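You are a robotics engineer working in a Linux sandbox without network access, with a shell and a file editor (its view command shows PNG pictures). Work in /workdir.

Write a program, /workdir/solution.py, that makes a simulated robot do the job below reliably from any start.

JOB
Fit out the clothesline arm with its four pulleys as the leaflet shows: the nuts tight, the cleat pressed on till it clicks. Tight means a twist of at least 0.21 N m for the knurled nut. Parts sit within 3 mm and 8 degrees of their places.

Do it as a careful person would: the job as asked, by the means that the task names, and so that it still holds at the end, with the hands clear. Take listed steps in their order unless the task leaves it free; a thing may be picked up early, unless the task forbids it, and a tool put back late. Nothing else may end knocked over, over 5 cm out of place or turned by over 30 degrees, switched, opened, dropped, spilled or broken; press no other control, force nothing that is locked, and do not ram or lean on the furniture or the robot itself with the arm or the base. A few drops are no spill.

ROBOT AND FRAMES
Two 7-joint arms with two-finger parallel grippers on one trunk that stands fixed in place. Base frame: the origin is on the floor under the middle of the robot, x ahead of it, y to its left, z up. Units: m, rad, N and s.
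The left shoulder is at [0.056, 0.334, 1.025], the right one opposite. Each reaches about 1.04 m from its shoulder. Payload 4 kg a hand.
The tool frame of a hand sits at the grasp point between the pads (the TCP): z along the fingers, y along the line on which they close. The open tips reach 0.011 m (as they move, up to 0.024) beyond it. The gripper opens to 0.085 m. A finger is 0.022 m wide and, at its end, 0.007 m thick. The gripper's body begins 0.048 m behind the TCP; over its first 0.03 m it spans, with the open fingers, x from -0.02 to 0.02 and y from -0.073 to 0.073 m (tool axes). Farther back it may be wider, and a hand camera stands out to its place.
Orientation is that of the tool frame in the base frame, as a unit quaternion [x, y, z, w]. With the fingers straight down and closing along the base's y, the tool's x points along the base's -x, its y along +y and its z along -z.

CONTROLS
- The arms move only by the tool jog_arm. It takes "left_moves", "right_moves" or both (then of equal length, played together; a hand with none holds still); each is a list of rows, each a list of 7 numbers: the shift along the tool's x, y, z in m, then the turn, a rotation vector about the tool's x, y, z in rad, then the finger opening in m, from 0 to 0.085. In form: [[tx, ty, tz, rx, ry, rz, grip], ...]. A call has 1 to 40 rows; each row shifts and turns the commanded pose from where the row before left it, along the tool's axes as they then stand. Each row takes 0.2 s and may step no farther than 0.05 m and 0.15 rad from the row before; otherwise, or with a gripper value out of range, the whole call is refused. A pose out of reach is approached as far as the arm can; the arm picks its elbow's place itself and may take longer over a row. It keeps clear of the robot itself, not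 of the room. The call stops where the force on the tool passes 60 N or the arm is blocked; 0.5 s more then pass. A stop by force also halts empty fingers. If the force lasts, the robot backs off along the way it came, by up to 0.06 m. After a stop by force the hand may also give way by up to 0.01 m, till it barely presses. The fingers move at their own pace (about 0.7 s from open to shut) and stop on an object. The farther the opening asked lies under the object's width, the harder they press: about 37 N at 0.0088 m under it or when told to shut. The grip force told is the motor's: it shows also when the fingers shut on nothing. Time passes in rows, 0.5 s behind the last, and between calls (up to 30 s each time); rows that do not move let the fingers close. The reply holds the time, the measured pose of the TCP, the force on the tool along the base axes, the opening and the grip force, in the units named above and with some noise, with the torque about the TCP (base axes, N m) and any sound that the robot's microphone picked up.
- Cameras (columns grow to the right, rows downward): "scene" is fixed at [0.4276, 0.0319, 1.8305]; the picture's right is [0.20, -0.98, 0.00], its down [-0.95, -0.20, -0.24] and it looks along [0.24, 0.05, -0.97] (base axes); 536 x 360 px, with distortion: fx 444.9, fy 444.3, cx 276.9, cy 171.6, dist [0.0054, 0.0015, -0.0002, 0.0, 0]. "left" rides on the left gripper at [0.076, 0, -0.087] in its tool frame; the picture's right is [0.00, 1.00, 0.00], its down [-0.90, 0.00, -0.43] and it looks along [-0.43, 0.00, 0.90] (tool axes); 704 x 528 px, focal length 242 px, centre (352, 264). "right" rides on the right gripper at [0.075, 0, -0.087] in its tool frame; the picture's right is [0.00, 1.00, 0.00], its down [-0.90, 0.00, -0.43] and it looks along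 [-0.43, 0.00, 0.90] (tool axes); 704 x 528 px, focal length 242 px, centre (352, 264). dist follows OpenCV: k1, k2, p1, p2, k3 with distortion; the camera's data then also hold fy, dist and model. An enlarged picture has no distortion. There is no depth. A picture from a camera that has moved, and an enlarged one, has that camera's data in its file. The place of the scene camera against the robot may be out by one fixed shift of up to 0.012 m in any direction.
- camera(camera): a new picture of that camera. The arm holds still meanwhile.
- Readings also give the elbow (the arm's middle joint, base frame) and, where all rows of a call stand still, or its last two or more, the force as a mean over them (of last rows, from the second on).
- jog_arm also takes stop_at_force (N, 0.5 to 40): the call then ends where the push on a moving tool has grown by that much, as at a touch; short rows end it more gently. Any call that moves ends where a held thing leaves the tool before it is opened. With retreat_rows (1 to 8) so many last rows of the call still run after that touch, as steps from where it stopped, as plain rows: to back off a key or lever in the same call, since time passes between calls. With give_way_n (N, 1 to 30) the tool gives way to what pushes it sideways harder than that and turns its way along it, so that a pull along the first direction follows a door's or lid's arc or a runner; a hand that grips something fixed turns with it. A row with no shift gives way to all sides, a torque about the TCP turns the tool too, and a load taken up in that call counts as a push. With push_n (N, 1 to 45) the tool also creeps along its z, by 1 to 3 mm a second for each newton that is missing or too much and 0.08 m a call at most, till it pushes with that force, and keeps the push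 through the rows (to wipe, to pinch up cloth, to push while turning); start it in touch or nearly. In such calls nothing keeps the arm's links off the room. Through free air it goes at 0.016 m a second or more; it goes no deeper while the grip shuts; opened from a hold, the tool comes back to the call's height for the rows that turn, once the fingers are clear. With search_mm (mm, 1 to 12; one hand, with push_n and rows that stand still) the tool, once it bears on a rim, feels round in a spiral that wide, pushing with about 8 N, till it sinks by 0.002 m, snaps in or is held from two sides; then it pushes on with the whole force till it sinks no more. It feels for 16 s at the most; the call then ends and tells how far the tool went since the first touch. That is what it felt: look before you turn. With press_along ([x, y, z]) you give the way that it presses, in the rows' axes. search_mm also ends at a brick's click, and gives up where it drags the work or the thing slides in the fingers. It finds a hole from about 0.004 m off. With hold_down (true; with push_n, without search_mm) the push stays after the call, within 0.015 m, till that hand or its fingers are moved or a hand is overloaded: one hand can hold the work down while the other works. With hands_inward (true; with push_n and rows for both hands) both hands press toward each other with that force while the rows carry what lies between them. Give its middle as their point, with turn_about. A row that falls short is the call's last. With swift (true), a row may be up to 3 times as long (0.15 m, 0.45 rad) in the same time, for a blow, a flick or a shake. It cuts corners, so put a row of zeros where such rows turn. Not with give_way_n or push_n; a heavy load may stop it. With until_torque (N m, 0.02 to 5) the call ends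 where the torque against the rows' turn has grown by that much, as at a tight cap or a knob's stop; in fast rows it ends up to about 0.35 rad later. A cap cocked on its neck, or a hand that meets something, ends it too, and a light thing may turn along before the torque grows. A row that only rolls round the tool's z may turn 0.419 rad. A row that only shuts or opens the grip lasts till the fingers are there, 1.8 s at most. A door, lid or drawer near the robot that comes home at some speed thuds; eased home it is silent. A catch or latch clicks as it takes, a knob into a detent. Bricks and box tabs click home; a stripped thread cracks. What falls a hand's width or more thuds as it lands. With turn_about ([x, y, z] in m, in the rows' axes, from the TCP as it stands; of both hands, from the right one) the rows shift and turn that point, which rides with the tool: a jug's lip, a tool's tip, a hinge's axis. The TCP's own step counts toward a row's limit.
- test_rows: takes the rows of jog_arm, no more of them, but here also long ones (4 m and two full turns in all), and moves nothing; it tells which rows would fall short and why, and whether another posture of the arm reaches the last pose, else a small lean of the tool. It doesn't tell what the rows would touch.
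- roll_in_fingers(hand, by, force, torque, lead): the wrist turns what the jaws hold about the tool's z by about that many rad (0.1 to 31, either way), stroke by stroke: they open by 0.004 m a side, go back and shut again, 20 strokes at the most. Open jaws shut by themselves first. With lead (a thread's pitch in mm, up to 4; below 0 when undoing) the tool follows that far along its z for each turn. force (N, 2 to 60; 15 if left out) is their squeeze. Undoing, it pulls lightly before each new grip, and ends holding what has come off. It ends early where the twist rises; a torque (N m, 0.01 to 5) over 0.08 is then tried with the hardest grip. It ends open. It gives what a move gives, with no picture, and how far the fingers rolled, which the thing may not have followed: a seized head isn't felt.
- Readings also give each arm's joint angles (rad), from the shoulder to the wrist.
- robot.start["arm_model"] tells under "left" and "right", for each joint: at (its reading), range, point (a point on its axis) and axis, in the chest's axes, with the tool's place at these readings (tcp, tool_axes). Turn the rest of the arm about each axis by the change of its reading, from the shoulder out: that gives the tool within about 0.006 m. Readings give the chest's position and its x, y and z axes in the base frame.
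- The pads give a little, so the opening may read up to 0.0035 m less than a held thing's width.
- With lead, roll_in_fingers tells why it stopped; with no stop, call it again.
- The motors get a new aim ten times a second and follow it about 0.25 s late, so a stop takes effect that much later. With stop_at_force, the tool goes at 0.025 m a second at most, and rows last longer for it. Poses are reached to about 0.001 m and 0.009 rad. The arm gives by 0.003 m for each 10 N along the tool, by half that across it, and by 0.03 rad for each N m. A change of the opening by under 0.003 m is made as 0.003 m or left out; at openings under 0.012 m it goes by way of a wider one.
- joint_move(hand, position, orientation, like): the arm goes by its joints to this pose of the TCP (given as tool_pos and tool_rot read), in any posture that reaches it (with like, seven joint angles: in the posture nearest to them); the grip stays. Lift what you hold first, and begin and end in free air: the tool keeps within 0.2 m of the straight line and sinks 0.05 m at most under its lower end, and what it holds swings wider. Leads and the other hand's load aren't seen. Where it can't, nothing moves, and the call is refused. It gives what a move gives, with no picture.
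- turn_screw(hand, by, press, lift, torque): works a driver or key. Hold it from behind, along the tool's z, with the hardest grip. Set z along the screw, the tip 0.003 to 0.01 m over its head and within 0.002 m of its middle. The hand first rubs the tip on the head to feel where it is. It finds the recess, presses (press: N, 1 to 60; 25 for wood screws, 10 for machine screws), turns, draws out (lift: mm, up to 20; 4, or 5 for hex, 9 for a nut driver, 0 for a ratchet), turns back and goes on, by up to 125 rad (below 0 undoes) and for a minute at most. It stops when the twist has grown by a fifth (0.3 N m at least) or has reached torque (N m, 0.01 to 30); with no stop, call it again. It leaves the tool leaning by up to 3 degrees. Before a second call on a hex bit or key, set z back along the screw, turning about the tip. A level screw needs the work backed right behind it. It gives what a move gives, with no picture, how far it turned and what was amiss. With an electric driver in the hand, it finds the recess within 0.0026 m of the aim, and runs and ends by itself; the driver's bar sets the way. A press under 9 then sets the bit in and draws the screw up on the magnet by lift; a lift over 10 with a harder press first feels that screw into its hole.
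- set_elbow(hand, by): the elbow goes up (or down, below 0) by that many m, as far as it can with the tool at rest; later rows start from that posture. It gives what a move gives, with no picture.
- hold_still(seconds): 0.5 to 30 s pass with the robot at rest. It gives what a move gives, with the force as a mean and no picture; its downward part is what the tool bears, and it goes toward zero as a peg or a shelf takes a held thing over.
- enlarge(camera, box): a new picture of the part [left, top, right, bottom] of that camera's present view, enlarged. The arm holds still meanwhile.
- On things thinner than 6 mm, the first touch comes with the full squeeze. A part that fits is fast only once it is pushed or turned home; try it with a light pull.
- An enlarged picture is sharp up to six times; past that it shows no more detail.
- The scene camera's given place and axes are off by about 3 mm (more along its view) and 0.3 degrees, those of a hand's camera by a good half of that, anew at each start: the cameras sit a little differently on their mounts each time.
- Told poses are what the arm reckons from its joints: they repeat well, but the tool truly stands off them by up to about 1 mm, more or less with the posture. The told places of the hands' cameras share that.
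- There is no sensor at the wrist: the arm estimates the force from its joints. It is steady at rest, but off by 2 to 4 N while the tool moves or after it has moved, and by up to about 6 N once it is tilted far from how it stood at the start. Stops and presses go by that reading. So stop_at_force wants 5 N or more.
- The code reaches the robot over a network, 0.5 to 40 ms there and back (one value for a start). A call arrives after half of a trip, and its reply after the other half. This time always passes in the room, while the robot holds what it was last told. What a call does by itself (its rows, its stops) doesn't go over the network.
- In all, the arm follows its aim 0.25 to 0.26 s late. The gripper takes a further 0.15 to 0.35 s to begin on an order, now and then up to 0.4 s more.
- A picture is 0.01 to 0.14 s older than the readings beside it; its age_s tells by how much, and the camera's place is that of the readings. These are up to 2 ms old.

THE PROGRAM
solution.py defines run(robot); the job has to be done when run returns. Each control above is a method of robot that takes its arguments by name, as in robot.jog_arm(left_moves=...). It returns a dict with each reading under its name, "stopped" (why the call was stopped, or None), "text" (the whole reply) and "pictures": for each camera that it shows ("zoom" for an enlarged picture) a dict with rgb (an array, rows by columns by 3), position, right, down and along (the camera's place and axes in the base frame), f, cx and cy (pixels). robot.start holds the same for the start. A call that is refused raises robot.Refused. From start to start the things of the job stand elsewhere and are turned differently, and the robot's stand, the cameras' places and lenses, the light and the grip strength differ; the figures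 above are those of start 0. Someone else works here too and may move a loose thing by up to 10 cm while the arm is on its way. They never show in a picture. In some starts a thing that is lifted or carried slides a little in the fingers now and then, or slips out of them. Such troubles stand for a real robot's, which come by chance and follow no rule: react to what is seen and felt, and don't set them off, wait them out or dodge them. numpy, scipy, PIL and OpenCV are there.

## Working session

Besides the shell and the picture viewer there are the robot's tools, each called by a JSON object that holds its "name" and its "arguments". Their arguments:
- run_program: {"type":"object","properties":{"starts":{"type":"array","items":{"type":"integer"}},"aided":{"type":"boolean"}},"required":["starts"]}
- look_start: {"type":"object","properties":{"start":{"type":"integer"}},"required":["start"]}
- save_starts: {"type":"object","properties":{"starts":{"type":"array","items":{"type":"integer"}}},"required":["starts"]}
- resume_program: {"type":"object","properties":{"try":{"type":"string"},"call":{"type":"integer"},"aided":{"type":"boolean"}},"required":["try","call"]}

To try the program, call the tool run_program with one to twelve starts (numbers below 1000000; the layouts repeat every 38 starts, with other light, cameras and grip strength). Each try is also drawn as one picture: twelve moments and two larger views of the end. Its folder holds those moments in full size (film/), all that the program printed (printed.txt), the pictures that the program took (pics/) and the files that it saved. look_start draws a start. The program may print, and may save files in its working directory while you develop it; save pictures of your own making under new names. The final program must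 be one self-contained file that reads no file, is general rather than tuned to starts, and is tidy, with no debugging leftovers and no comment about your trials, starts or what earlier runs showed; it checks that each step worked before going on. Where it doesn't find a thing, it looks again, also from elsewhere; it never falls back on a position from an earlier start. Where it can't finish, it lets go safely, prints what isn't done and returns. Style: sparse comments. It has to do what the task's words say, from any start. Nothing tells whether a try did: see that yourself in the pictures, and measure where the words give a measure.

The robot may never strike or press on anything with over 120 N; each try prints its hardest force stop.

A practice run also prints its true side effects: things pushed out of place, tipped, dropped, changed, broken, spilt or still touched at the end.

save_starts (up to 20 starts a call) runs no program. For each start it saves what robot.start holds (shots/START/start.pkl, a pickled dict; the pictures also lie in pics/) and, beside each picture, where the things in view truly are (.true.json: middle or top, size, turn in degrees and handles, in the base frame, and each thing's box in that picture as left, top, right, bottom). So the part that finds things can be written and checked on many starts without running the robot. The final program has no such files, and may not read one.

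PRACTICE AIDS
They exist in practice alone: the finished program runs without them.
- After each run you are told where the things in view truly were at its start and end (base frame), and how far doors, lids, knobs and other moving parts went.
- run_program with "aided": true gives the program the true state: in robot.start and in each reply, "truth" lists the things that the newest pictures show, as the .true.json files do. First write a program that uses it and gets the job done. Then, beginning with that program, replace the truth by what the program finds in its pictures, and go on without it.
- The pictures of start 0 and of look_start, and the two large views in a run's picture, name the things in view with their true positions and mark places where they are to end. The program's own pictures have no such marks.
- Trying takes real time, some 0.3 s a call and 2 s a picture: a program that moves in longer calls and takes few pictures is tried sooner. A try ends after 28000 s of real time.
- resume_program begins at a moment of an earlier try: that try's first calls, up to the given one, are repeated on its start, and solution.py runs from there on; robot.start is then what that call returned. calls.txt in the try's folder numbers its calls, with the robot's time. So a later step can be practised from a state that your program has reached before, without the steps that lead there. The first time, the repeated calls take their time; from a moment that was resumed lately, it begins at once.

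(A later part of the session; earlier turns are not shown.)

```bash
cd /workdir/dev && cat mk.sh && wc -l p1_vision.py p2_hand.py p3_job.py hooks.py && cat p3_job.py
```

```text
#!/bin/bash
# mk.sh [experiment]  -> solution.py with hooks;  mk.sh final -> without
cd /workdir/dev
if [ "$1" = final ]; then cat p1_vision.py p2_hand.py p3_job.py > ../solution.py; else cat p1_vision.py p2_hand.py p3_job.py hooks.py $1 > ../solution.py; fi
cat p1_vision.py p2_hand.py p3_job.py > sol.py
python3 -m pyflakes sol.py 2>/dev/null; python3 -c "import ast;ast.parse(open('/workdir/solution.py').read())"
  342 p1_vision.py
  241 p2_hand.py
  495 p3_job.py
   98 hooks.py
 1176 total


# ---------------------------------------------------------------- planning

LEANS = np.arange(0, 0.56, 0.05)


@dataclass(eq=False)
class Plan:
    hand: Hand
    thing: Thing
    lean: float
    crosswise: bool      # the jaws close along the thing's x axis
    take: float          # azimuths of the tool
    put: float
    cost: float

    @property
    def width(self):
        return jaw_width(self.thing.kind, self.crosswise)


def jaw_width(kind, crosswise):
    return 2 * kind.half[0] if crosswise else kind.width


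def grasp_pose(thing, azimuth, lean, width):
    """With a lean the thing's axis runs near the pads' lowest corner, so that they meet all of it."""
    axes, aside = tool_axes(azimuth, lean), 7 * MM * min(1.0, lean / 0.3)
    anchor = thing.foot + (thing.kind.tips + (11 * MM - aside) * np.sin(lean)) * UP
    return Pose(anchor - axes @ (-aside, 0, fingertip(width)), axes)


def clearance(points, obstacles):
    return min((float(thing.distance(points).min()) for thing in obstacles), default=1.0)


def best_azimuth(hand, thing, lean, crosswise, margin, obstacles):
    """The cost and the azimuth of the best way to have the thing between the jaws."""
    bearing, width = hand.bearing(thing.pos), jaw_width(thing.kind, crosswise)
    if thing.kind.period:
        offsets = wrap(thing.yaw + crosswise * np.pi / 2 + np.array([0, np.pi]) - bearing)
    else:
        offsets = np.radians(np.arange(-90, 91, 10))
    gripper = gripper_points(width + 2 * margin)
    near = [other for other in obstacles if other.distance(thing.foot) < 0.12]
    best = (np.inf, 0.0)
    for offset in offsets[np.abs(offsets) < 2.3]:
        pose = grasp_pose(thing, bearing + offset, lean, width)
        span = hand.span(pose)
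        if span > REACH or hand.span(pose.at(TABLE + 0.085)) > STRETCH - 4 * MM:
            continue
        room = clearance(pose.pos + gripper @ pose.rot.T, near)
        if room > 0.5 * MM:
            cost = 0.2 * offset ** 2 + max(0, 6 - room / MM) + 40 * max(0, span - 0.69)
            best = min(best, (cost, bearing + offset))
    return best


def plan_move(hand, thing, goal, obstacles, leans, crosswise=False):
    obstacles = [other for other in obstacles if other is not thing]
    plans = []
    for lean in leans:
        taking = best_azimuth(hand, thing, lean, crosswise, thing.kind.margin, obstacles)
        putting = best_azimuth(hand, goal, lean, crosswise, 3 * MM, obstacles)
        cost = taking[0] + putting[0] + 6 * lean + crosswise
        if np.isfinite(cost):
            plans.append(Plan(hand, thing, lean, crosswise, taking[1], putting[1], cost))
    return plans


def tool_pose_for(held, goal, azimuth):
    """Where the tool must be for the held thing to stand upright at goal, turned near azimuth."""
    level = Pose(goal.pos, held.rot.T)
    spin = azimuth - level.angles[0]
    if held.kind.period:
        spin = goal.yaw + np.round((spin - goal.yaw) / held.kind.period) * held.kind.period
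    axes = turn(spin * UP) @ level.rot
    return Pose(goal.pos - axes @ held.pos, axes)


# ---------------------------------------------------------------- what is where

LEFT_SIDE, RIGHT_SIDE, MIDDLE = (0.62, 0.32), (0.62, -0.24), (0.64, 0.06)
ELSEWHERE = ((0.52, 0.46), (0.52, -0.38), (0.52, -0.02), (0.74, 0.40), (0.74, -0.30), (0.74, 0.12))


def places_of(kind):
    return (4,) if kind is CLEAT else (0, 1, 2, 3)


class Bench:
    """Knows where the rail, the trays and the parts are, and finds them again."""

    def __init__(self, robot):
        self.left, self.right = self.hands = Hand(robot, "left"), Hand(robot, "right")
        self.rail, self.table_view = None, None
        self.trays, self.loose, self.fitted = [], [], []

    def use(self, hand):
        (self.right if hand is self.left else self.left).park()
        return hand

    def overview(self, station):
        x, y = station
        hand = self.use(self.left if y > 0 else self.right)
        hand.travel(Pose(np.array([x - 0.17, y, 1.05]), tool_axes(0.0, 0.35)), HOVER + 0.03)
        return hand.look(np.array([x, y, TABLE]), 0.24)

    def take_stock(self, station):
        view, centre, span = self.overview(station), np.array([*station, TABLE]), (0.25, 0.37)
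        tray = match(view, TRAY, centre + TRAY.height * UP, span, 2 * MM, all_yaws(TRAY, np.radians(1.5)))[0]
        if tray.score > 0.6:
            self.trays = [other for other in self.trays if other.distance(tray.foot) > 0] + [tray]
        found = [thing for thing in scan_parts(view, centre, span) if not self.on_rail(thing)]
        unseen = [thing for thing in self.loose if not view.inside(view.project(thing.pos), 50)]
        self.loose = found + [thing for thing in unseen if all(other.distance(thing.foot) > 0 for other in found)]

    def parts(self, kind):
        return [thing for thing in self.loose if thing.kind is kind]

    def search(self, kind):
        """Looks from one place after another till all the loose parts of this kind are seen."""
        wanted = sum((kind, place) not in self.fitted for place in places_of(kind))
        sides = (LEFT_SIDE, MIDDLE, RIGHT_SIDE)
        for count, station in enumerate((sides if kind in (BUSH, PULLEY) else sides[::-1]) + ELSEWHERE):
            self.take_stock(station)
            if len(self.parts(kind)) >= (wanted if count < 2 else 1):
                return

    def on_rail(self, thing):
        return any(norm(flat(thing.pos - self.seat(kind, place).pos)) < 0.025 for kind, place in self.fitted)

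    def floor(self, point):
        return TRAY_FLOOR if any(tray.distance(at_height(point, TABLE)) < 0 for tray in self.trays) else TABLE

    def post(self, place):
        kind = PEG if place == 4 else STUD
        return upright(kind, at_height(self.rail.point(PLACES[place]), TABLE + kind.height), self.rail.yaw)

    def seat(self, kind, place):
        yaw = self.rail.yaw + (np.pi / 2 if kind is CLEAT else 0)
        return upright(kind, at_height(self.rail.point(PLACES[place]), TABLE + kind.seat), yaw)

    def obstacles(self, but_place=None):
        x, y = TRAY.half[0] - 3 * MM, TRAY.half[1] - 3 * MM
        rims = [block(tray.point(*middle), half, tray.yaw) for tray in self.trays for side in (-1, 1)
                for middle, half in (((side * x, 0), (3 * MM, y)), ((0, side * y), (x, 3 * MM)))]
        rail = [block(self.rail.point(TUBE_MIDDLE), TUBE.half, self.rail.yaw),
                block(at_height(self.rail.point(-0.054), TABLE + 0.06), (0.002, 0.045), self.rail.yaw)]
        posts = [self.post(place) for place in range(5) if place != but_place]
        fitted = [self.seat(kind, place) for kind, place in self.fitted if place != but_place]
        return rims + rail + posts + fitted + self.loose

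    def sight_post(self, hand, place):
        post = self.post(place)
        found = locate(hand.look(post.pos, 22 * MM), post, 10 * MM, hand, swing=0.1)
        return found if found.score > 0.5 else None

    def find_rail(self):
        """Finds the rail from high up, then takes its line from two studs seen closely."""
        before = self.rail
        for station in (MIDDLE, (0.60, 0.16), (0.66, -0.06)):
            self.table_view = self.overview(station)
            for self.rail in scan_rail(self.table_view, np.array([*station, TABLE]), (0.22, 0.22), before):
                if self.align_rail():
                    return
        self.rail = before
        raise Trouble("the clothesline arm was not found")

    def align_rail(self):
        hand, tips = self.use(self.left), []
        for place in (0, 2):
            post = self.post(place)
            pose = Pose(at_height(post.pos, HOVER + 0.01), tool_axes(hand.bearing(post.pos), 0.25))
            hand.travel(pose.shifted(-0.06 * pose.heading), HOVER + 0.01)
            found = self.sight_nut(hand, place) if (NUT, place) in self.fitted else self.sight_post(hand, place)
            if found is None:
                return False
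            tips.append(found.pos)
        along = flat(tips[1] - tips[0])
        if abs(norm(along) - PLACES[2]) > 3 * MM:
            return False
        self.rail = upright(TUBE, at_height(tips[0], TABLE + TUBE.height), np.arctan2(along[1], along[0]))
        return True

    def sight_nut(self, hand, place):
        nut = self.seat(NUT, place)
        found = locate(hand.look(nut.pos, 30 * MM), nut, 10 * MM, hand)
        return found if found.score > 0.5 else None

    def get_ready(self):
        for hand, kind, side in ((self.right, NUT, RIGHT_SIDE), (self.left, PULLEY, LEFT_SIDE)):
            for attempt, aside in enumerate((0, 0, 0.1, -0.1)):
                self.take_stock((side[0], side[1] + aside))
                targets = sorted(self.parts(kind), key=lambda thing: norm(thing.pos - hand.shoulder))
                if targets and calibrate(self.use(hand), targets[attempt % 2 % len(targets)]):
                    break
            else:
                raise Trouble(f"no {kind.name} was seen clearly")
            self.take_stock(side)
        self.find_rail()

    def spare_spot(self, kind):
        """A bare place on the table that both hands reach."""
        corner, shape, cell = np.array([0.36, -0.25]), (120, 170), 3 * MM
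        edges, seen = self.table_view.slopes(corner, shape, cell, TABLE)
        bare = cv2.distanceTransform(((np.abs(edges) < 0.02 ** 2) & seen).astype(np.uint8), cv2.DIST_L2, 5) * cell
        spots = np.stack(np.broadcast_arrays(corner[0] + cell * np.arange(shape[0])[:, None],
                                             corner[1] + cell * np.arange(shape[1])[None], TABLE), -1)
        room = np.min([thing.distance(spots) for thing in self.obstacles() + self.trays], axis=0)
        far = np.max([np.linalg.norm((spots - hand.shoulder)[..., :2], axis=-1) for hand in self.hands], axis=0)
        merit = np.minimum(bare, 0.06) + np.minimum(room, 0.08) - 0.1 * np.abs(far - 0.6) - (far > 0.68)
        best = spots[np.unravel_index(merit.argmax(), shape)]
        return upright(kind, best + kind.height * UP, self.seat(kind, 0).yaw)


# ---------------------------------------------------------------- the job

PITCH = 1.25 * MM
NUT_TORQUE = 0.33
STROKE = 4.6
PUSHING_WIDTH = {BUSH: 16 * MM, PULLEY: 24 * MM, GUARD: 24 * MM, CLEAT: 0.0}


class Job(Bench):

    # ------------------------------------------------------------ gripping and carrying

    def grip(self, hand, thing, azimuth, lean, width):
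        pose = grasp_pose(thing, azimuth, lean, width)
        hand.travel(pose.shifted((thing.kind.height - thing.kind.tips + 6 * MM) * UP), HOVER)
        hand.move(pose, step=0.005, stop_at_force=8)
        if hand.pose.pos[2] > pose.pos[2] + 2.5 * MM:
            raise Trouble(f"the fingers met something beside the {thing.kind.name}")
        hand.set_grip(0)
        if not -4.5 * MM < hand.width - width < 2.5 * MM:
            hand.set_grip(max(width, hand.width) + 10 * MM)
            raise Trouble(f"the {thing.kind.name} was not gripped")

    def take(self, plan):
        hand, thing, kind = self.use(plan.hand), plan.thing, plan.thing.kind
        thing.pos = at_height(thing.pos, self.floor(thing.pos) + kind.height)
        pose = grasp_pose(thing, plan.take, plan.lean, plan.width)
        hand.grip = min(OPEN, plan.width + 2 * kind.margin)
        hand.travel(pose.at(HOVER).shifted(-0.07 * pose.heading), HOVER)
        view = hand.look(thing.pos, max(kind.half) + 15 * MM)
        found = locate(view, thing, 12 * MM, hand)
        if found.score < 0.55 or not right_colour(view, found):
            raise Trouble(f"the {kind.name} is not where it was")
        azimuth = plan.take + wrap(found.yaw - thing.yaw)
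        thing.pos, thing.rot = at_height(found.pos, thing.pos[2]), found.rot
        self.grip(hand, thing, azimuth, plan.lean, plan.width)
        self.loose.remove(thing)
        hand.held = hand.carried(thing)
        hand.held.pos[1] = 0.0
        found = refine(hand.look(thing.pos, max(kind.half) + 8 * MM), hand.load, (0.7, 0.7, 0.5), hand=hand)
        hand.held = hand.carried(found)
        if found.score < 0.6:
            self.check_hold(hand)

    def check_hold(self, hand):
        """Looks how the load sits in the fingers by now."""
        load = hand.load
        view = hand.look(load.pos, max(load.kind.half) + 8 * MM)
        found = refine(view, load, (0.15, 0.15, 0.3), hand=hand)
        if found.score < max(0.6, 0.85 * load.score) or norm(found.pos - load.pos) > 0.6 * MM:
            tries = [refine(view, replace(load, pos=load.pos - drop * MM * UP), (1.5, 1.5, 2), (0.08, 0.08), hand,
                            reaches=(2.0, 1.4, 1.0, 0.6, 0.35)) for drop in (0, 2.5, 5, 7.5, 10)]
            found = max(tries + [found], key=lambda thing: thing.score)
        if found.score < 0.5:
            raise Trouble(f"the {load.kind.name} has slid in the fingers")
        hand.held = hand.carried(found)

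    def carrying_height(self, hand):
        return CLEAR + hand.pose.pos[2] - hand.load.foot[2]

    def let_go(self, hand):
        hand.set_grip(hand.width + 7 * MM)
        hand.held = None
        hand.rise(HOVER)

    def put_down(self, hand, goal, azimuth):
        hand.travel(tool_pose_for(hand.held, goal, azimuth).shifted(15 * MM * UP), self.carrying_height(hand), 0.03)
        self.check_hold(hand)
        hand.lower(tool_pose_for(hand.held, goal, azimuth), 5)
        self.let_go(hand)
        self.loose.append(goal)

    # ------------------------------------------------------------ mounting

    def thread_on(self, hand, place, azimuth):
        """Lowers the load onto its post till it meets something; returns the tool's pose at the seat."""
        kind = hand.held.kind
        for attempt in range(5):
            height = self.carrying_height(hand)
            pose = tool_pose_for(hand.held, self.seat(kind, place), azimuth)
            hand.travel(pose.at(height).shifted(-0.075 * pose.heading), height, 0.03)
            post = self.sight_post(hand, place)
            if post is None or norm(post.pos - self.post(place).pos) > 5 * MM:
                raise Trouble("the clothesline arm is not where it was")
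            self.rail.pos += flat(post.pos - self.post(place).pos)
            self.check_hold(hand)
            seat = self.seat(kind, place)
            pose = tool_pose_for(hand.held, seat, azimuth)
            entry = post.pos[2] - seat.foot[2] if kind is not GUARD else post.pos[2] - seat.pos[2] + 2.5 * MM
            hand.travel(pose.shifted((post.pos[2] - seat.foot[2] + 4 * MM) * UP), height, 0.025)
            self.check_hold(hand)
            pose = tool_pose_for(hand.held, seat, azimuth)
            hand.move(pose.at(hand.aim.pos[2] - MM))
            gap = hand.lower(pose, 6)
            print(kind.name, place, "gap", gap / MM, "entry", entry / MM, (hand.pose.pos - pose.pos) / MM)
            if gap < entry + (0.3 if kind is NUT else -2.5) * MM:
                return pose
        raise Trouble(f"the {kind.name} does not go onto its post")

    def inspect(self, hand, kind, place):
        """How far above its seat the part on this post sits, or None if it is not there."""
        seat = self.seat(kind, place)
        view = hand.look(seat.pos + 5 * MM * UP, max(kind.half) + 18 * MM)
        tries = [refine(view, replace(seat, pos=seat.pos + above * MM * UP), (0.5, 0.5, 2), hand=hand,
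                        reaches=(1.6, 1.0, 0.6, 0.35)) for above in range(0, 22, 3)]
        found = max(tries, key=lambda thing: thing.score)
        return found.pos[2] - seat.pos[2] if found.score > 0.45 else None

    def push_home(self, hand, kind, place, above, force):
        """Presses on the part with the fingertips."""
        seat, width = self.seat(kind, place), PUSHING_WIDTH[kind]
        top = seat.foot + 2 * MM * UP if kind is BUSH else seat.pos
        axes = tool_axes(hand.aim.angles[0], min(-hand.aim.angles[2], 0.3))
        pose = Pose(top - axes @ (-11 * MM * (axes[2, 0] > 0.05), 0, fingertip(width)), axes)
        hand.set_grip(width)
        hand.travel(pose.shifted((above + 5 * MM) * UP), HOVER)
        hand.lower(pose, min(force, 40))
        if force > 40:
            hand.move(pose.shifted(-0.3 * MM * force * UP), step=2 * MM)
        hand.rise(HOVER)
        hand.set_grip(max(kind.half) * 2 + 10 * MM)

    def mount(self, plan, place):
        hand, kind = plan.hand, plan.thing.kind
        clicks = hand.clicks
        pose = self.thread_on(hand, place, plan.put)
        if kind is NUT:
            return self.screw(hand, place)

        def pending(above):
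            return hand.clicks == clicks if kind is CLEAT else above > 1.5 * MM

        for force in (20, 28):
            if pending(hand.pose.pos[2] - pose.pos[2]):
                hand.lower(pose, force)
        self.let_go(hand)
        for force in (30, 40, 52, None):
            above = self.inspect(hand, kind, place)
            print("above", above, "clicks", hand.clicks - clicks)
            if above is None:
                raise Trouble(f"the {kind.name} did not stay on its post")
            if not pending(above):
                return None
            if force:
                self.push_home(hand, kind, place, above, force)
        raise Unfinished(f"the {kind.name} does not go home")

    def screw(self, hand, place):
        """Runs the nut down in long strokes, then tightens it by feel."""
        seat = self.seat(NUT, place)
        firm, slack = NUT.width - 3 * MM, NUT.width + 8 * MM
        to_go = 2 * np.pi * (STUD.height + NUT.height - NUT.seat - 1.6 * MM) / PITCH
        stroke = STROKE / 2 + wrap(hand.aim.angles[0] - hand.bearing(seat.pos))
        hand.held = None
        while to_go > 1:
            stroke = min(stroke, to_go)
            to_go -= stroke
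            back = min(STROKE, max(to_go, 3.0))
            rows = ([[0, 0, 0, 0, 0, 0, firm], [0, 0, PITCH * stroke / (2 * np.pi), 0, 0, 0, firm]]
                    + hand.turn_rows(stroke, firm) + [[0, 0, 0, 0, 0, 0, slack]] + hand.turn_rows(-back, slack))
            hand.grip = slack
            if hand.jog(rows)["stopped"]:
                break
            stroke = back
        for _ in range(5):
            reply = hand.roll_in_fingers(by=31, lead=PITCH / MM, torque=NUT_TORQUE)
            tight = "torque asked" in (reply["stopped"] or "")
            if tight:
                break
        hand.rise(HOVER)
        above = self.inspect(hand, NUT, place)
        print("above", above, "tight", tight)
        if above is None:
            raise Trouble("the nut did not stay on its stud")
        if not tight or above > 2.5 * MM:
            raise Unfinished("a nut does not come tight")

    # ------------------------------------------------------------ the steps

    def bring_rail_near(self):
        """Drags the rail closer if some stud is out of reach for an upright hand."""
        studs = np.array([self.post(place).foot for place in range(4)])

        def farthest(shift):
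            return np.min([np.linalg.norm((studs + shift - hand.shoulder)[:, :2], axis=1)
                           for hand in self.hands], axis=0).max()

        if farthest(np.zeros(3)) < 0.695:
            return
        corners = np.array([self.rail.point(x, y, -TUBE.height) for x, half in ((-0.056, 0.045), (0.313, 0.029))
                            for y in (-half, 0, half)])

        def cost(shift):
            swept = corners + np.linspace(0.3, 1, 5)[:, None, None] * shift
            room = min((tray.distance(swept).min() for tray in self.trays), default=1.0)
            return norm(shift) + 30 * max(0, farthest(shift) - 0.68) + 5 * max(0, 8 * MM - room)

        shift = min((np.array([x, y, 0]) * MM for x in range(-160, 1, 5) for y in range(-60, 61, 5)), key=cost)
        handle = ([self.post(1)] + [self.seat(kind, 1) for kind, place in self.fitted if place == 1])[-1]
        plans = [plan for hand in self.hands
                 for plan in plan_move(hand, handle, handle, self.obstacles(but_place=1), LEANS)]
        if not plans:
            raise Trouble("the clothesline arm is out of reach")
        plan = min(plans, key=lambda plan: plan.cost)
        hand = self.use(plan.hand)
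        hand.grip = min(OPEN, plan.width + 2 * handle.kind.margin)
        self.grip(hand, handle, plan.take, plan.lean, plan.width)
        hand.move(hand.aim.shifted(shift), step=0.008)
        self.let_go(hand)
        self.find_rail()

    def try_to_fit(self, kind, place):
        self.bring_rail_near()
        if not self.parts(kind):
            raise Trouble(f"no loose {kind.name} is in sight")
        seat, obstacles = self.seat(kind, place), self.obstacles(but_place=place)

        def direct(parts):
            return [plan for hand in self.hands for thing in parts
                    for plan in plan_move(hand, thing, seat, obstacles, (0.0,) if kind is NUT else LEANS)]

        plans = direct(self.parts(kind))
        if not plans:
            spot = self.spare_spot(kind)
            plans = [plan for hand in self.hands for thing in self.parts(kind) for crosswise in {False, kind is GUARD}
                     for plan in plan_move(hand, thing, spot, self.obstacles(), LEANS, crosswise)]
            if not plans or not direct([spot]):
                raise Trouble(f"no {kind.name} can be brought to its place")
            plan = min(plans, key=lambda plan: plan.cost)
            self.take(plan)
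            self.put_down(plan.hand, spot, plan.put)
            plans = direct([spot])
        plan = min(plans, key=lambda plan: plan.cost)
        self.take(plan)
        self.mount(plan, place)

    def free_hands(self):
        """Sets down what is still held and lifts the hands off the work."""
        for hand in self.hands:
            if hand.held is not None and hand.width > 0.5 * min(hand.held.kind.half):
                spot = self.spare_spot(hand.held.kind)
                pose = tool_pose_for(hand.held, spot, hand.aim.angles[0])
                height = self.carrying_height(hand)
                hand.move(hand.aim.at(height + 0.01), pose.at(height + 0.01), pose.shifted(0.02 * UP), step=0.03)
                hand.lower(pose, 5)
                self.let_go(hand)
            hand.held = None
            hand.rise(HOVER)

    def fit(self, kind, place):
        for attempts_left in range(5, -1, -1):
            try:
                if attempts_left < 5:
                    self.find_rail()
                    self.search(kind)
                self.try_to_fit(kind, place)
                self.fitted.append((kind, place))
                return
            except Trouble as trouble:
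                if not attempts_left:
                    raise Unfinished(trouble) from trouble
                print(f"{trouble}; trying again")
                self.free_hands()


def run(robot):
    job = Job(robot)
    steps = [(kind, place) for kind in PARTS for place in places_of(kind)]
    try:
        job.get_ready()
        for kind, place in steps:
            job.fit(kind, place)
    except (Trouble, Unfinished, robot.Refused) as reason:
        missing = ", ".join(f"{kind.name} {place + 1}" for kind, place in steps if (kind, place) not in job.fitted)
        print(f"Stopped: {reason}. Not fitted: {missing}.")
    job.free_hands()
    for hand in job.hands:
        hand.rise(HOVER + 0.08)
```

```bash
cd /workdir/dev && cat p2_hand.py hooks.py
```

```text
# ---------------------------------------------------------------- hands

SHOULDER = np.array([0.056, 0.334, 1.025])
WRIST = 0.3095            # behind the TCP
REACH = 0.708             # from shoulder to wrist, with some bend left in the elbow
STRETCH = 0.722
OPEN = 0.085
LENS = np.array([0.0755, 0.0, -0.087])
LENS_AXES = np.array([[0, -0.9026, -0.4304], [1, 0, 0], [0, -0.4304, 0.9026]])
DOWN = np.diag([1.0, -1.0, -1.0])
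CLEAR = TABLE + 0.068     # nothing on the table near the work is as high as this
HOVER = CLEAR + 0.025     # for the TCP of an empty hand


class Trouble(Exception):
    """A step that did not work out and is worth another try."""


class Unfinished(Exception):
    """The job cannot go on."""


@dataclass(eq=False)
class Pose:
    pos: np.ndarray
    rot: np.ndarray

    def shifted(self, by):
        return Pose(self.pos + by, self.rot)

    def at(self, z):
        return Pose(at_height(self.pos, z), self.rot)

    @property
    def angles(self):
        return Rotation.from_matrix(self.rot @ DOWN).as_euler("ZXY")

    @property
    def heading(self):
        """Level direction from the fingers to the camera's side."""
        azimuth = self.angles[0]
        return np.array([np.cos(azimuth), np.sin(azimuth), 0.0])


def tool_axes(azimuth, lean=0.0):
    """Fingers down, the camera toward azimuth; lean swings the fingertips that way."""
    return turn(azimuth * UP) @ turn([0, -lean, 0]) @ DOWN


def fingertip(width):
    """How far the tips reach beyond the TCP at this opening."""
    return np.sqrt(0.0575 ** 2 - (width / 2 - 0.0055) ** 2) - 0.033


def gripper_points(width):
    """Points on the fingers, body and camera, in the tool frame."""
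    tip, points = fingertip(width), []
    for back, thick in ((0, 7), (8, 13), (20, 13), (38, 13), (44, 30)):
        points += [(x * MM, side * (width / 2 + share * thick * MM), tip - back * MM)
                   for x in (-11, -5, 0, 5, 11) for side in (-1, 1) for share in (0, 1)]
    points += [(x, y, -0.048) for x in (-0.02, 0.02) for y in np.linspace(-0.073, 0.073, 9)]
    points += [LENS + (x, y, 0.015) for x in (-0.02, 0.025) for y in (-0.025, 0, 0.025)]
    return np.array(points)


class Hand:
    def __init__(self, robot, side):
        self.robot, self.side = robot, side
        self.sign = 1 if side == "left" else -1
        self.shoulder = SHOULDER * (1, self.sign, 1)
        self.lens, self.lens_axes = LENS, LENS_AXES
        self.optics = robot.start["pictures"][side]
        self.grip = OPEN
        self.held = None      # the pose in the tool frame of what the hand carries
        self.clicks = 0
        self.read(robot.start)
        self.aim = self.pose

    def read(self, reply):
        self.pose = Pose(np.array(reply[f"{self.side}_tool_pos"]),
                         Rotation.from_quat(reply[f"{self.side}_tool_rot"]).as_matrix())
        self.width = reply[f"{self.side}_grip_width"]
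        self.clicks += bool(re.search("heard:.*(click|snap)", reply["text"]))
        self.roll = -self.sign * reply[f"{self.side}_joint angles"][6]
        return reply

    def bearing(self, point):
        return float(np.arctan2(point[1] - self.shoulder[1], point[0] - self.shoulder[0]))

    def span(self, pose):
        return norm(pose.pos - WRIST * pose.rot[:, 2] - self.shoulder)

    def within_reach(self, pose):
        arm = pose.pos - WRIST * pose.rot[:, 2] - self.shoulder
        level = np.sqrt(STRETCH ** 2 - arm[2] ** 2)
        return pose.shifted(-flat(arm) * max(0.0, 1 - level / norm(flat(arm))))

    def rows(self, poses, step):
        rows, last, angles = [], self.aim, self.aim.angles
        angles[0] = self.roll + wrap(angles[0] - self.roll)
        pos = last.pos
        for goal in poses:
            aim = goal.angles
            if abs(wrap(aim[0] - angles[0])) < 0.2:
                aim[0] = angles[0] + wrap(aim[0] - angles[0])
            else:
                aim[0] = self.bearing(goal.pos) + wrap(aim[0] - self.bearing(goal.pos))
            count = max(1, int(np.ceil(max(norm(goal.pos - pos) / step, norm(aim - angles) / 0.125))))
            for share in np.arange(1, count + 1) / count:
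                axes = Rotation.from_euler("ZXY", angles + share * (aim - angles)).as_matrix() @ DOWN
                pose = self.within_reach(Pose(pos + share * (goal.pos - pos), axes))
                shift = pose.pos - last.pos
                pose.pos = last.pos + shift * min(1.0, 0.049 / max(norm(shift), 1e-9))
                rows.append([*(last.rot.T @ (pose.pos - last.pos)),
                             *Rotation.from_matrix(last.rot.T @ pose.rot).as_rotvec(), self.grip])
                last = pose
            pos, angles = goal.pos, aim
        return rows

    def jog(self, rows, **options):
        """Rows start from the commanded pose; aim follows it, averaging out the arm's scatter."""
        rows = np.array(rows, float)
        reply = self.read(self.robot.jog_arm(**{f"{self.side}_moves": rows.tolist()}, **options))
        for row in rows:
            self.aim = Pose(self.aim.pos + self.aim.rot @ row[:3], self.aim.rot @ turn(row[3:6]))
        shift = self.pose.pos - self.aim.pos
        twist = Rotation.from_matrix(self.aim.rot.T @ self.pose.rot).as_rotvec()
        lost = reply["stopped"] or norm(shift) > 3 * MM or norm(twist) > 0.025
        share = 1.0 if lost else 0.35
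        self.aim = Pose(self.aim.pos + share * shift, self.aim.rot @ turn(share * twist))
        return reply

    def move(self, *poses, step=0.04, **options):
        rows = self.rows(poses, step)
        for first in range(0, len(rows), 40):
            reply = self.jog(rows[first:first + 40], **options)
            if reply["stopped"]:
                break
        return reply

    def travel(self, goal, floor, step=0.04):
        """Goes to goal, with the TCP no lower than floor wherever it moves sideways."""
        path = [goal]
        if goal.pos[2] < floor:
            path.insert(0, goal.at(floor))
        if self.pose.pos[2] < floor - 3 * MM:
            path[:0] = [self.aim.at(floor)] * 2
        stopped = self.move(*path, step=step)["stopped"]
        if stopped or norm(self.pose.pos - self.within_reach(goal).pos) > 5 * MM:
            raise Trouble(f"the {self.side} hand did not get there: {stopped or 'out of reach'}")

    def lower(self, goal, force, step=2.5 * MM):
        """Goes down toward goal till it pushes with force; returns how far above goal it ends."""
        self.move(goal.shifted(-(MM + 0.35 * MM * force) * UP), step=step, stop_at_force=force)
        return self.pose.pos[2] - goal.pos[2]

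    def rise(self, z):
        if self.pose.pos[2] < z - 3 * MM:
            self.move(self.aim.at(z), step=0.02)

    def set_grip(self, width):
        self.grip = float(np.clip(width, 0, OPEN))
        return self.jog([[0, 0, 0, 0, 0, 0, self.grip]])

    def turn_rows(self, angle, grip):
        count = int(np.ceil(abs(angle) / 0.41))
        return [[0, 0, 0, 0, 0, angle / count, grip]] * count

    def roll_in_fingers(self, **options):
        reply = self.read(self.robot.roll_in_fingers(hand=self.side, **options))
        self.aim, self.grip = self.pose, min(self.width, OPEN)
        return reply

    def camera(self):
        return self.pose.pos + self.pose.rot @ self.lens, self.pose.rot @ self.lens_axes

    def look(self, point, radius):
        """An enlarged picture of what lies within radius of the point."""
        pos, rot = self.camera()
        local = (point - pos) @ rot
        size = np.array(self.optics["rgb"].shape[1::-1])
        middle = self.optics["f"] * local[:2] / local[2] + (self.optics["cx"], self.optics["cy"])
        half = np.clip(radius * self.optics["f"] / local[2] / size[1], 1 / 12, 1 / 2) * size
        middle = np.clip(middle, half, size - half)
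        box = [int(round(v)) for v in (*(middle - half), *(middle + half))]
        return View(self.robot.enlarge(camera=self.side, box=box)["pictures"]["zoom"], pos, rot)

    def covers(self, points):
        x, y, z = np.moveaxis((points - self.pose.pos) @ self.pose.rot, -1, 0)
        out = np.abs(y) - self.width / 2
        return (np.abs(x) < 12 * MM) & (out > -0.5 * MM) & (out < 25 * MM) & (z < fingertip(self.width) + MM)

    def carried(self, thing):
        """The thing's pose in the tool frame."""
        return replace(thing, pos=(thing.pos - self.pose.pos) @ self.pose.rot, rot=self.pose.rot.T @ thing.rot)

    @property
    def load(self):
        """The pose in the base frame of what the hand carries."""
        held = self.held
        return replace(held, pos=self.pose.pos + self.pose.rot @ held.pos, rot=self.pose.rot @ held.rot)

    def park(self):
        rest = Pose(np.array([0.38, 0.50 * self.sign, 0.98]), tool_axes(0.0))
        if norm(rest.pos - self.pose.pos) > 0.01:
            self.travel(rest, HOVER + 0.02)


def calibrate(hand, target):
    """Finds how the camera sits on the hand from views of one round part."""
    kind, bearing = target.kind, hand.bearing(target.pos)
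    shots = []
    for azimuth, lean, back, rise in ((-1.5, 0, 0, 0), (-0.7, 0, 0.07, 0), (-0.5, 0.4, 0.02, 0), (0, 0, 0.02, 0.06),
                                      (0.5, 0.4, 0.02, 0), (0.7, 0, 0.07, 0), (1.5, 0, 0, 0)):
        pose = Pose(at_height(target.pos, HOVER + rise), tool_axes(bearing + azimuth, lean))
        hand.travel(pose.shifted(-back * pose.heading), HOVER)
        view = hand.look(target.pos, kind.half[0] + 12 * MM)
        rough = match(view, kind, target.pos, 13 * MM, 0.5 * MM)[0]
        fit = refine(view, rough, (10, 10, 15), hand=hand, size=0, reaches=(1.6, 1.0, 0.6, 0.35))
        if fit.score > 0.6:
            shots.append((hand.pose, (fit.pos - view.pos) @ view.rot))
        elif not shots:
            return False

    def errors(values):
        lens, axes = LENS + values[:3] * MM, LENS_AXES @ turn(values[3:6] * MM)
        rows = [values[:3] / 5, values[3:6] / 6, [values[8] / 0.7, values[9] / 8]]
        for pose, seen in shots:
            ray = pose.rot @ axes @ seen
            gap = (pose.pos + pose.rot @ lens + ray * (1 + values[9] * MM) - target.pos) / MM - values[6:9]
            ray /= norm(ray)
            rows.append((gap - 0.7 * (gap @ ray) * ray) / 0.15)
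        return np.concatenate(rows)

    result = least_squares(errors, np.zeros(10), loss="soft_l1")
    if len(shots) < 6 or np.percentile(np.abs(result.fun), 90) > 4:
        return False
    hand.lens, hand.lens_axes = LENS + result.x[:3] * MM, LENS_AXES @ turn(result.x[3:6] * MM)
    return True


# ---- development hooks
import pickle, time
np.set_printoptions(precision=2, suppress=True, linewidth=220)
LOG = []; T0 = time.time()
class Spy:
    def __init__(s, robot):
        s.r = robot; s.start = robot.start; s.Refused = robot.Refused; s.n = 0; s.last = robot.start; s.truth = robot.start.get('truth')
    def __getattr__(s, name):
        f = getattr(s.r, name)
        def call(**k):
            r = f(**k); s.n += 1; s.last = r
            if r.get('truth'): s.truth = r['truth']
            if name not in ('enlarge', 'camera'):
                side = k.get('hand') or ('left' if 'left_moves' in k else 'right')
                opts = {a: b for a, b in k.items() if not a.endswith('_moves') and a != 'hand'}
                extra = [l for l in r['text'].split('\n') if l and not l.startswith(('left_', 'right_', 'chest', 'clock', 'left joints', 'right joints', 'truth'))]
                note(f"  #{s.n} {name[:4]} {side[0]} n{len(k.get(side + '_moves', []))} t{r['clock']} r{time.time() - T0:.0f} p{np.array(r[side + '_tool_pos']) * 1e3} w{r[side + '_grip_width'] * 1e3:.1f} F{np.array(r[side + '_ft_force'])} T{np.array(r[side + '_ft_torque'])} q6 {r[side + '_joint angles'][5]:.2f} q7 {r[side + '_joint angles'][6]:.2f} {opts or ''} {(r['stopped'] or '')[:90]} {[l[:200] for l in extra if l != r['stopped']] or ''}")
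            return r
        return call
NOTES = []
def note(*a):
    NOTES.append(' '.join(str(x) for x in a))
def tell(t):
    tilt = np.degrees(np.arccos(np.clip(abs(t.rot[2, 2]), -1, 1)))
    return f"{t.kind.name} {t.pos * 1e3} yaw {np.degrees(t.yaw):.1f} tilt {tilt:.1f} s{t.score:.2f}"
_look = Hand.look
def look(self, point, radius):
    v = _look(self, point, radius); v.n = SPY.n
    LOG.append(dict(what='view', n=v.n, side=self.side, pos=v.pos, rot=v.rot, f=v.f, centre=v.centre, tpos=self.pose.pos, trot=self.pose.rot, width=self.width, truth=SPY.truth))
    return v
Hand.look = look
_refine = refine
def refine(view, thing, loose, *a, **k):
    out = _refine(view, thing, loose, *a, **k)
    LOG.append(dict(what='fit', n=view.n, kind=thing.kind.name, pos0=thing.pos, rot0=thing.rot, pos=out.pos, rot=out.rot, score=out.score, loose=loose))
    note(f"    @{view.n} fit {tell(out)} d{(out.pos - thing.pos) * 1e3} from s{thing.score:.2f}")
    return out
_calibrate = calibrate
def calibrate(hand, target):
    ok = _calibrate(hand, target)
    note('CAL', hand.side, ok, (hand.lens - LENS) * 1e3, Rotation.from_matrix(LENS_AXES.T @ hand.lens_axes).as_rotvec() * 1e3)
    return ok
_run = run
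def run(robot):
    global SPY
    SPY = Spy(robot)
    t0 = time.process_time()
    try:
        (DEV or _run)(SPY)
    except Exception:
        import traceback; print(traceback.format_exc()[-900:]); note(traceback.format_exc())
    note('cpu', time.process_time() - t0)
    note('TRUTH', [(t['name'][-6:], [int(round(c * 1e3)) for c in t['centre']], t['tilt']) for t in SPY.truth or []])
    open('notes.txt', 'w').write('\n'.join(NOTES) + '\n')
    pickle.dump(LOG, open('log.pkl', 'wb'))
DEV = None
def _wrap(name):
    f = getattr(Job, name)
    def g(self, *a, **k):
        txt = ' '.join(x.name if isinstance(x, Kind) else f"{x.hand.side} {tell(x.thing)} lean {x.lean:.2f} cross {x.crosswise} take {x.take:.2f} put {x.put:.2f} cost {x.cost:.1f}" if isinstance(x, Plan) else tell(x) if isinstance(x, Thing) else str(x) if isinstance(x, (int, float)) else '' for x in a)
        note(name.upper(), f'[{SPY.n}]', txt)
        if name == 'fit':
            LOG.append(dict(what='state', n=SPY.n, state=dump_state(self)))
        try:
            out = f(self, *a, **k)
        except Trouble as e:
            if not getattr(e, 'told', 0): note('TROUBLE', name, e); e.told = 1
            raise
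        if name == 'take_stock': note('  stock', [(t.kind.name[0:2], int(t.pos[0] * 1e3), int(t.pos[1] * 1e3), int(t.score * 100)) for t in self.trays + self.loose])
        if name == 'find_rail': note('  rail', tell(self.rail))
        if name in ('take', 'check_hold'):
            h = a[0].hand if name == 'take' else a[0]; note('  held', h.held.kind.name, h.held.pos * 1e3, Pose(0, h.held.rot.T).angles, f's{h.held.score:.2f} w{h.width * 1e3:.1f}')
        if isinstance(out, Thing): note('  ->', tell(out), Rotation.from_matrix(out.rot).as_rotvec())
        return out
    setattr(Job, name, g)
def dump_state(job):
    global T_
    T = lambda t: (t.kind.name, t.pos.tolist(), t.yaw)
    return dict(rail=T(job.rail), trays=[T(t) for t in job.trays], loose=[T(t) for t in job.loose], fitted=[(k.name, p) for k, p in job.fitted], cams=[(h.lens.tolist(), h.lens_axes.tolist(), {k: h.optics[k] for k in ('f', 'cx', 'cy')}) for h in job.hands])
for _n in ('fit', 'take', 'mount', 'put_down', 'take_stock', 'find_rail', 'check_hold', 'spare_spot', 'push_home', 'free_hands', 'inspect'):
    _wrap(_n)
def print(*a):
    import builtins
    note('PRINT', *a)
    if len(a) == 1: builtins.print(*a)
def restore(robot, st):
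    K = {k.name: k for k in (BUSH, PULLEY, GUARD, NUT, CLEAT, TRAY, TUBE)}
    T = lambda t: upright(K[t[0]], t[1], t[2])
    robot.start = dict(robot.start)
    robot.start['pictures'] = {s: dict(c[2], rgb=np.zeros((528, 704, 3), np.uint8)) for s, c in zip(('left', 'right'), st['cams'])}
    job = Job(robot)
    job.rail = T(st['rail']); job.trays = [T(t) for t in st['trays']]; job.loose = [T(t) for t in st['loose']]
    job.fitted = [(K[k], p) for k, p in st['fitted']]
    for h, c in zip(job.hands, st['cams']):
        h.lens, h.lens_axes = np.array(c[0]), np.array(c[1]); h.grip = min(OPEN, h.width)
    return job
```

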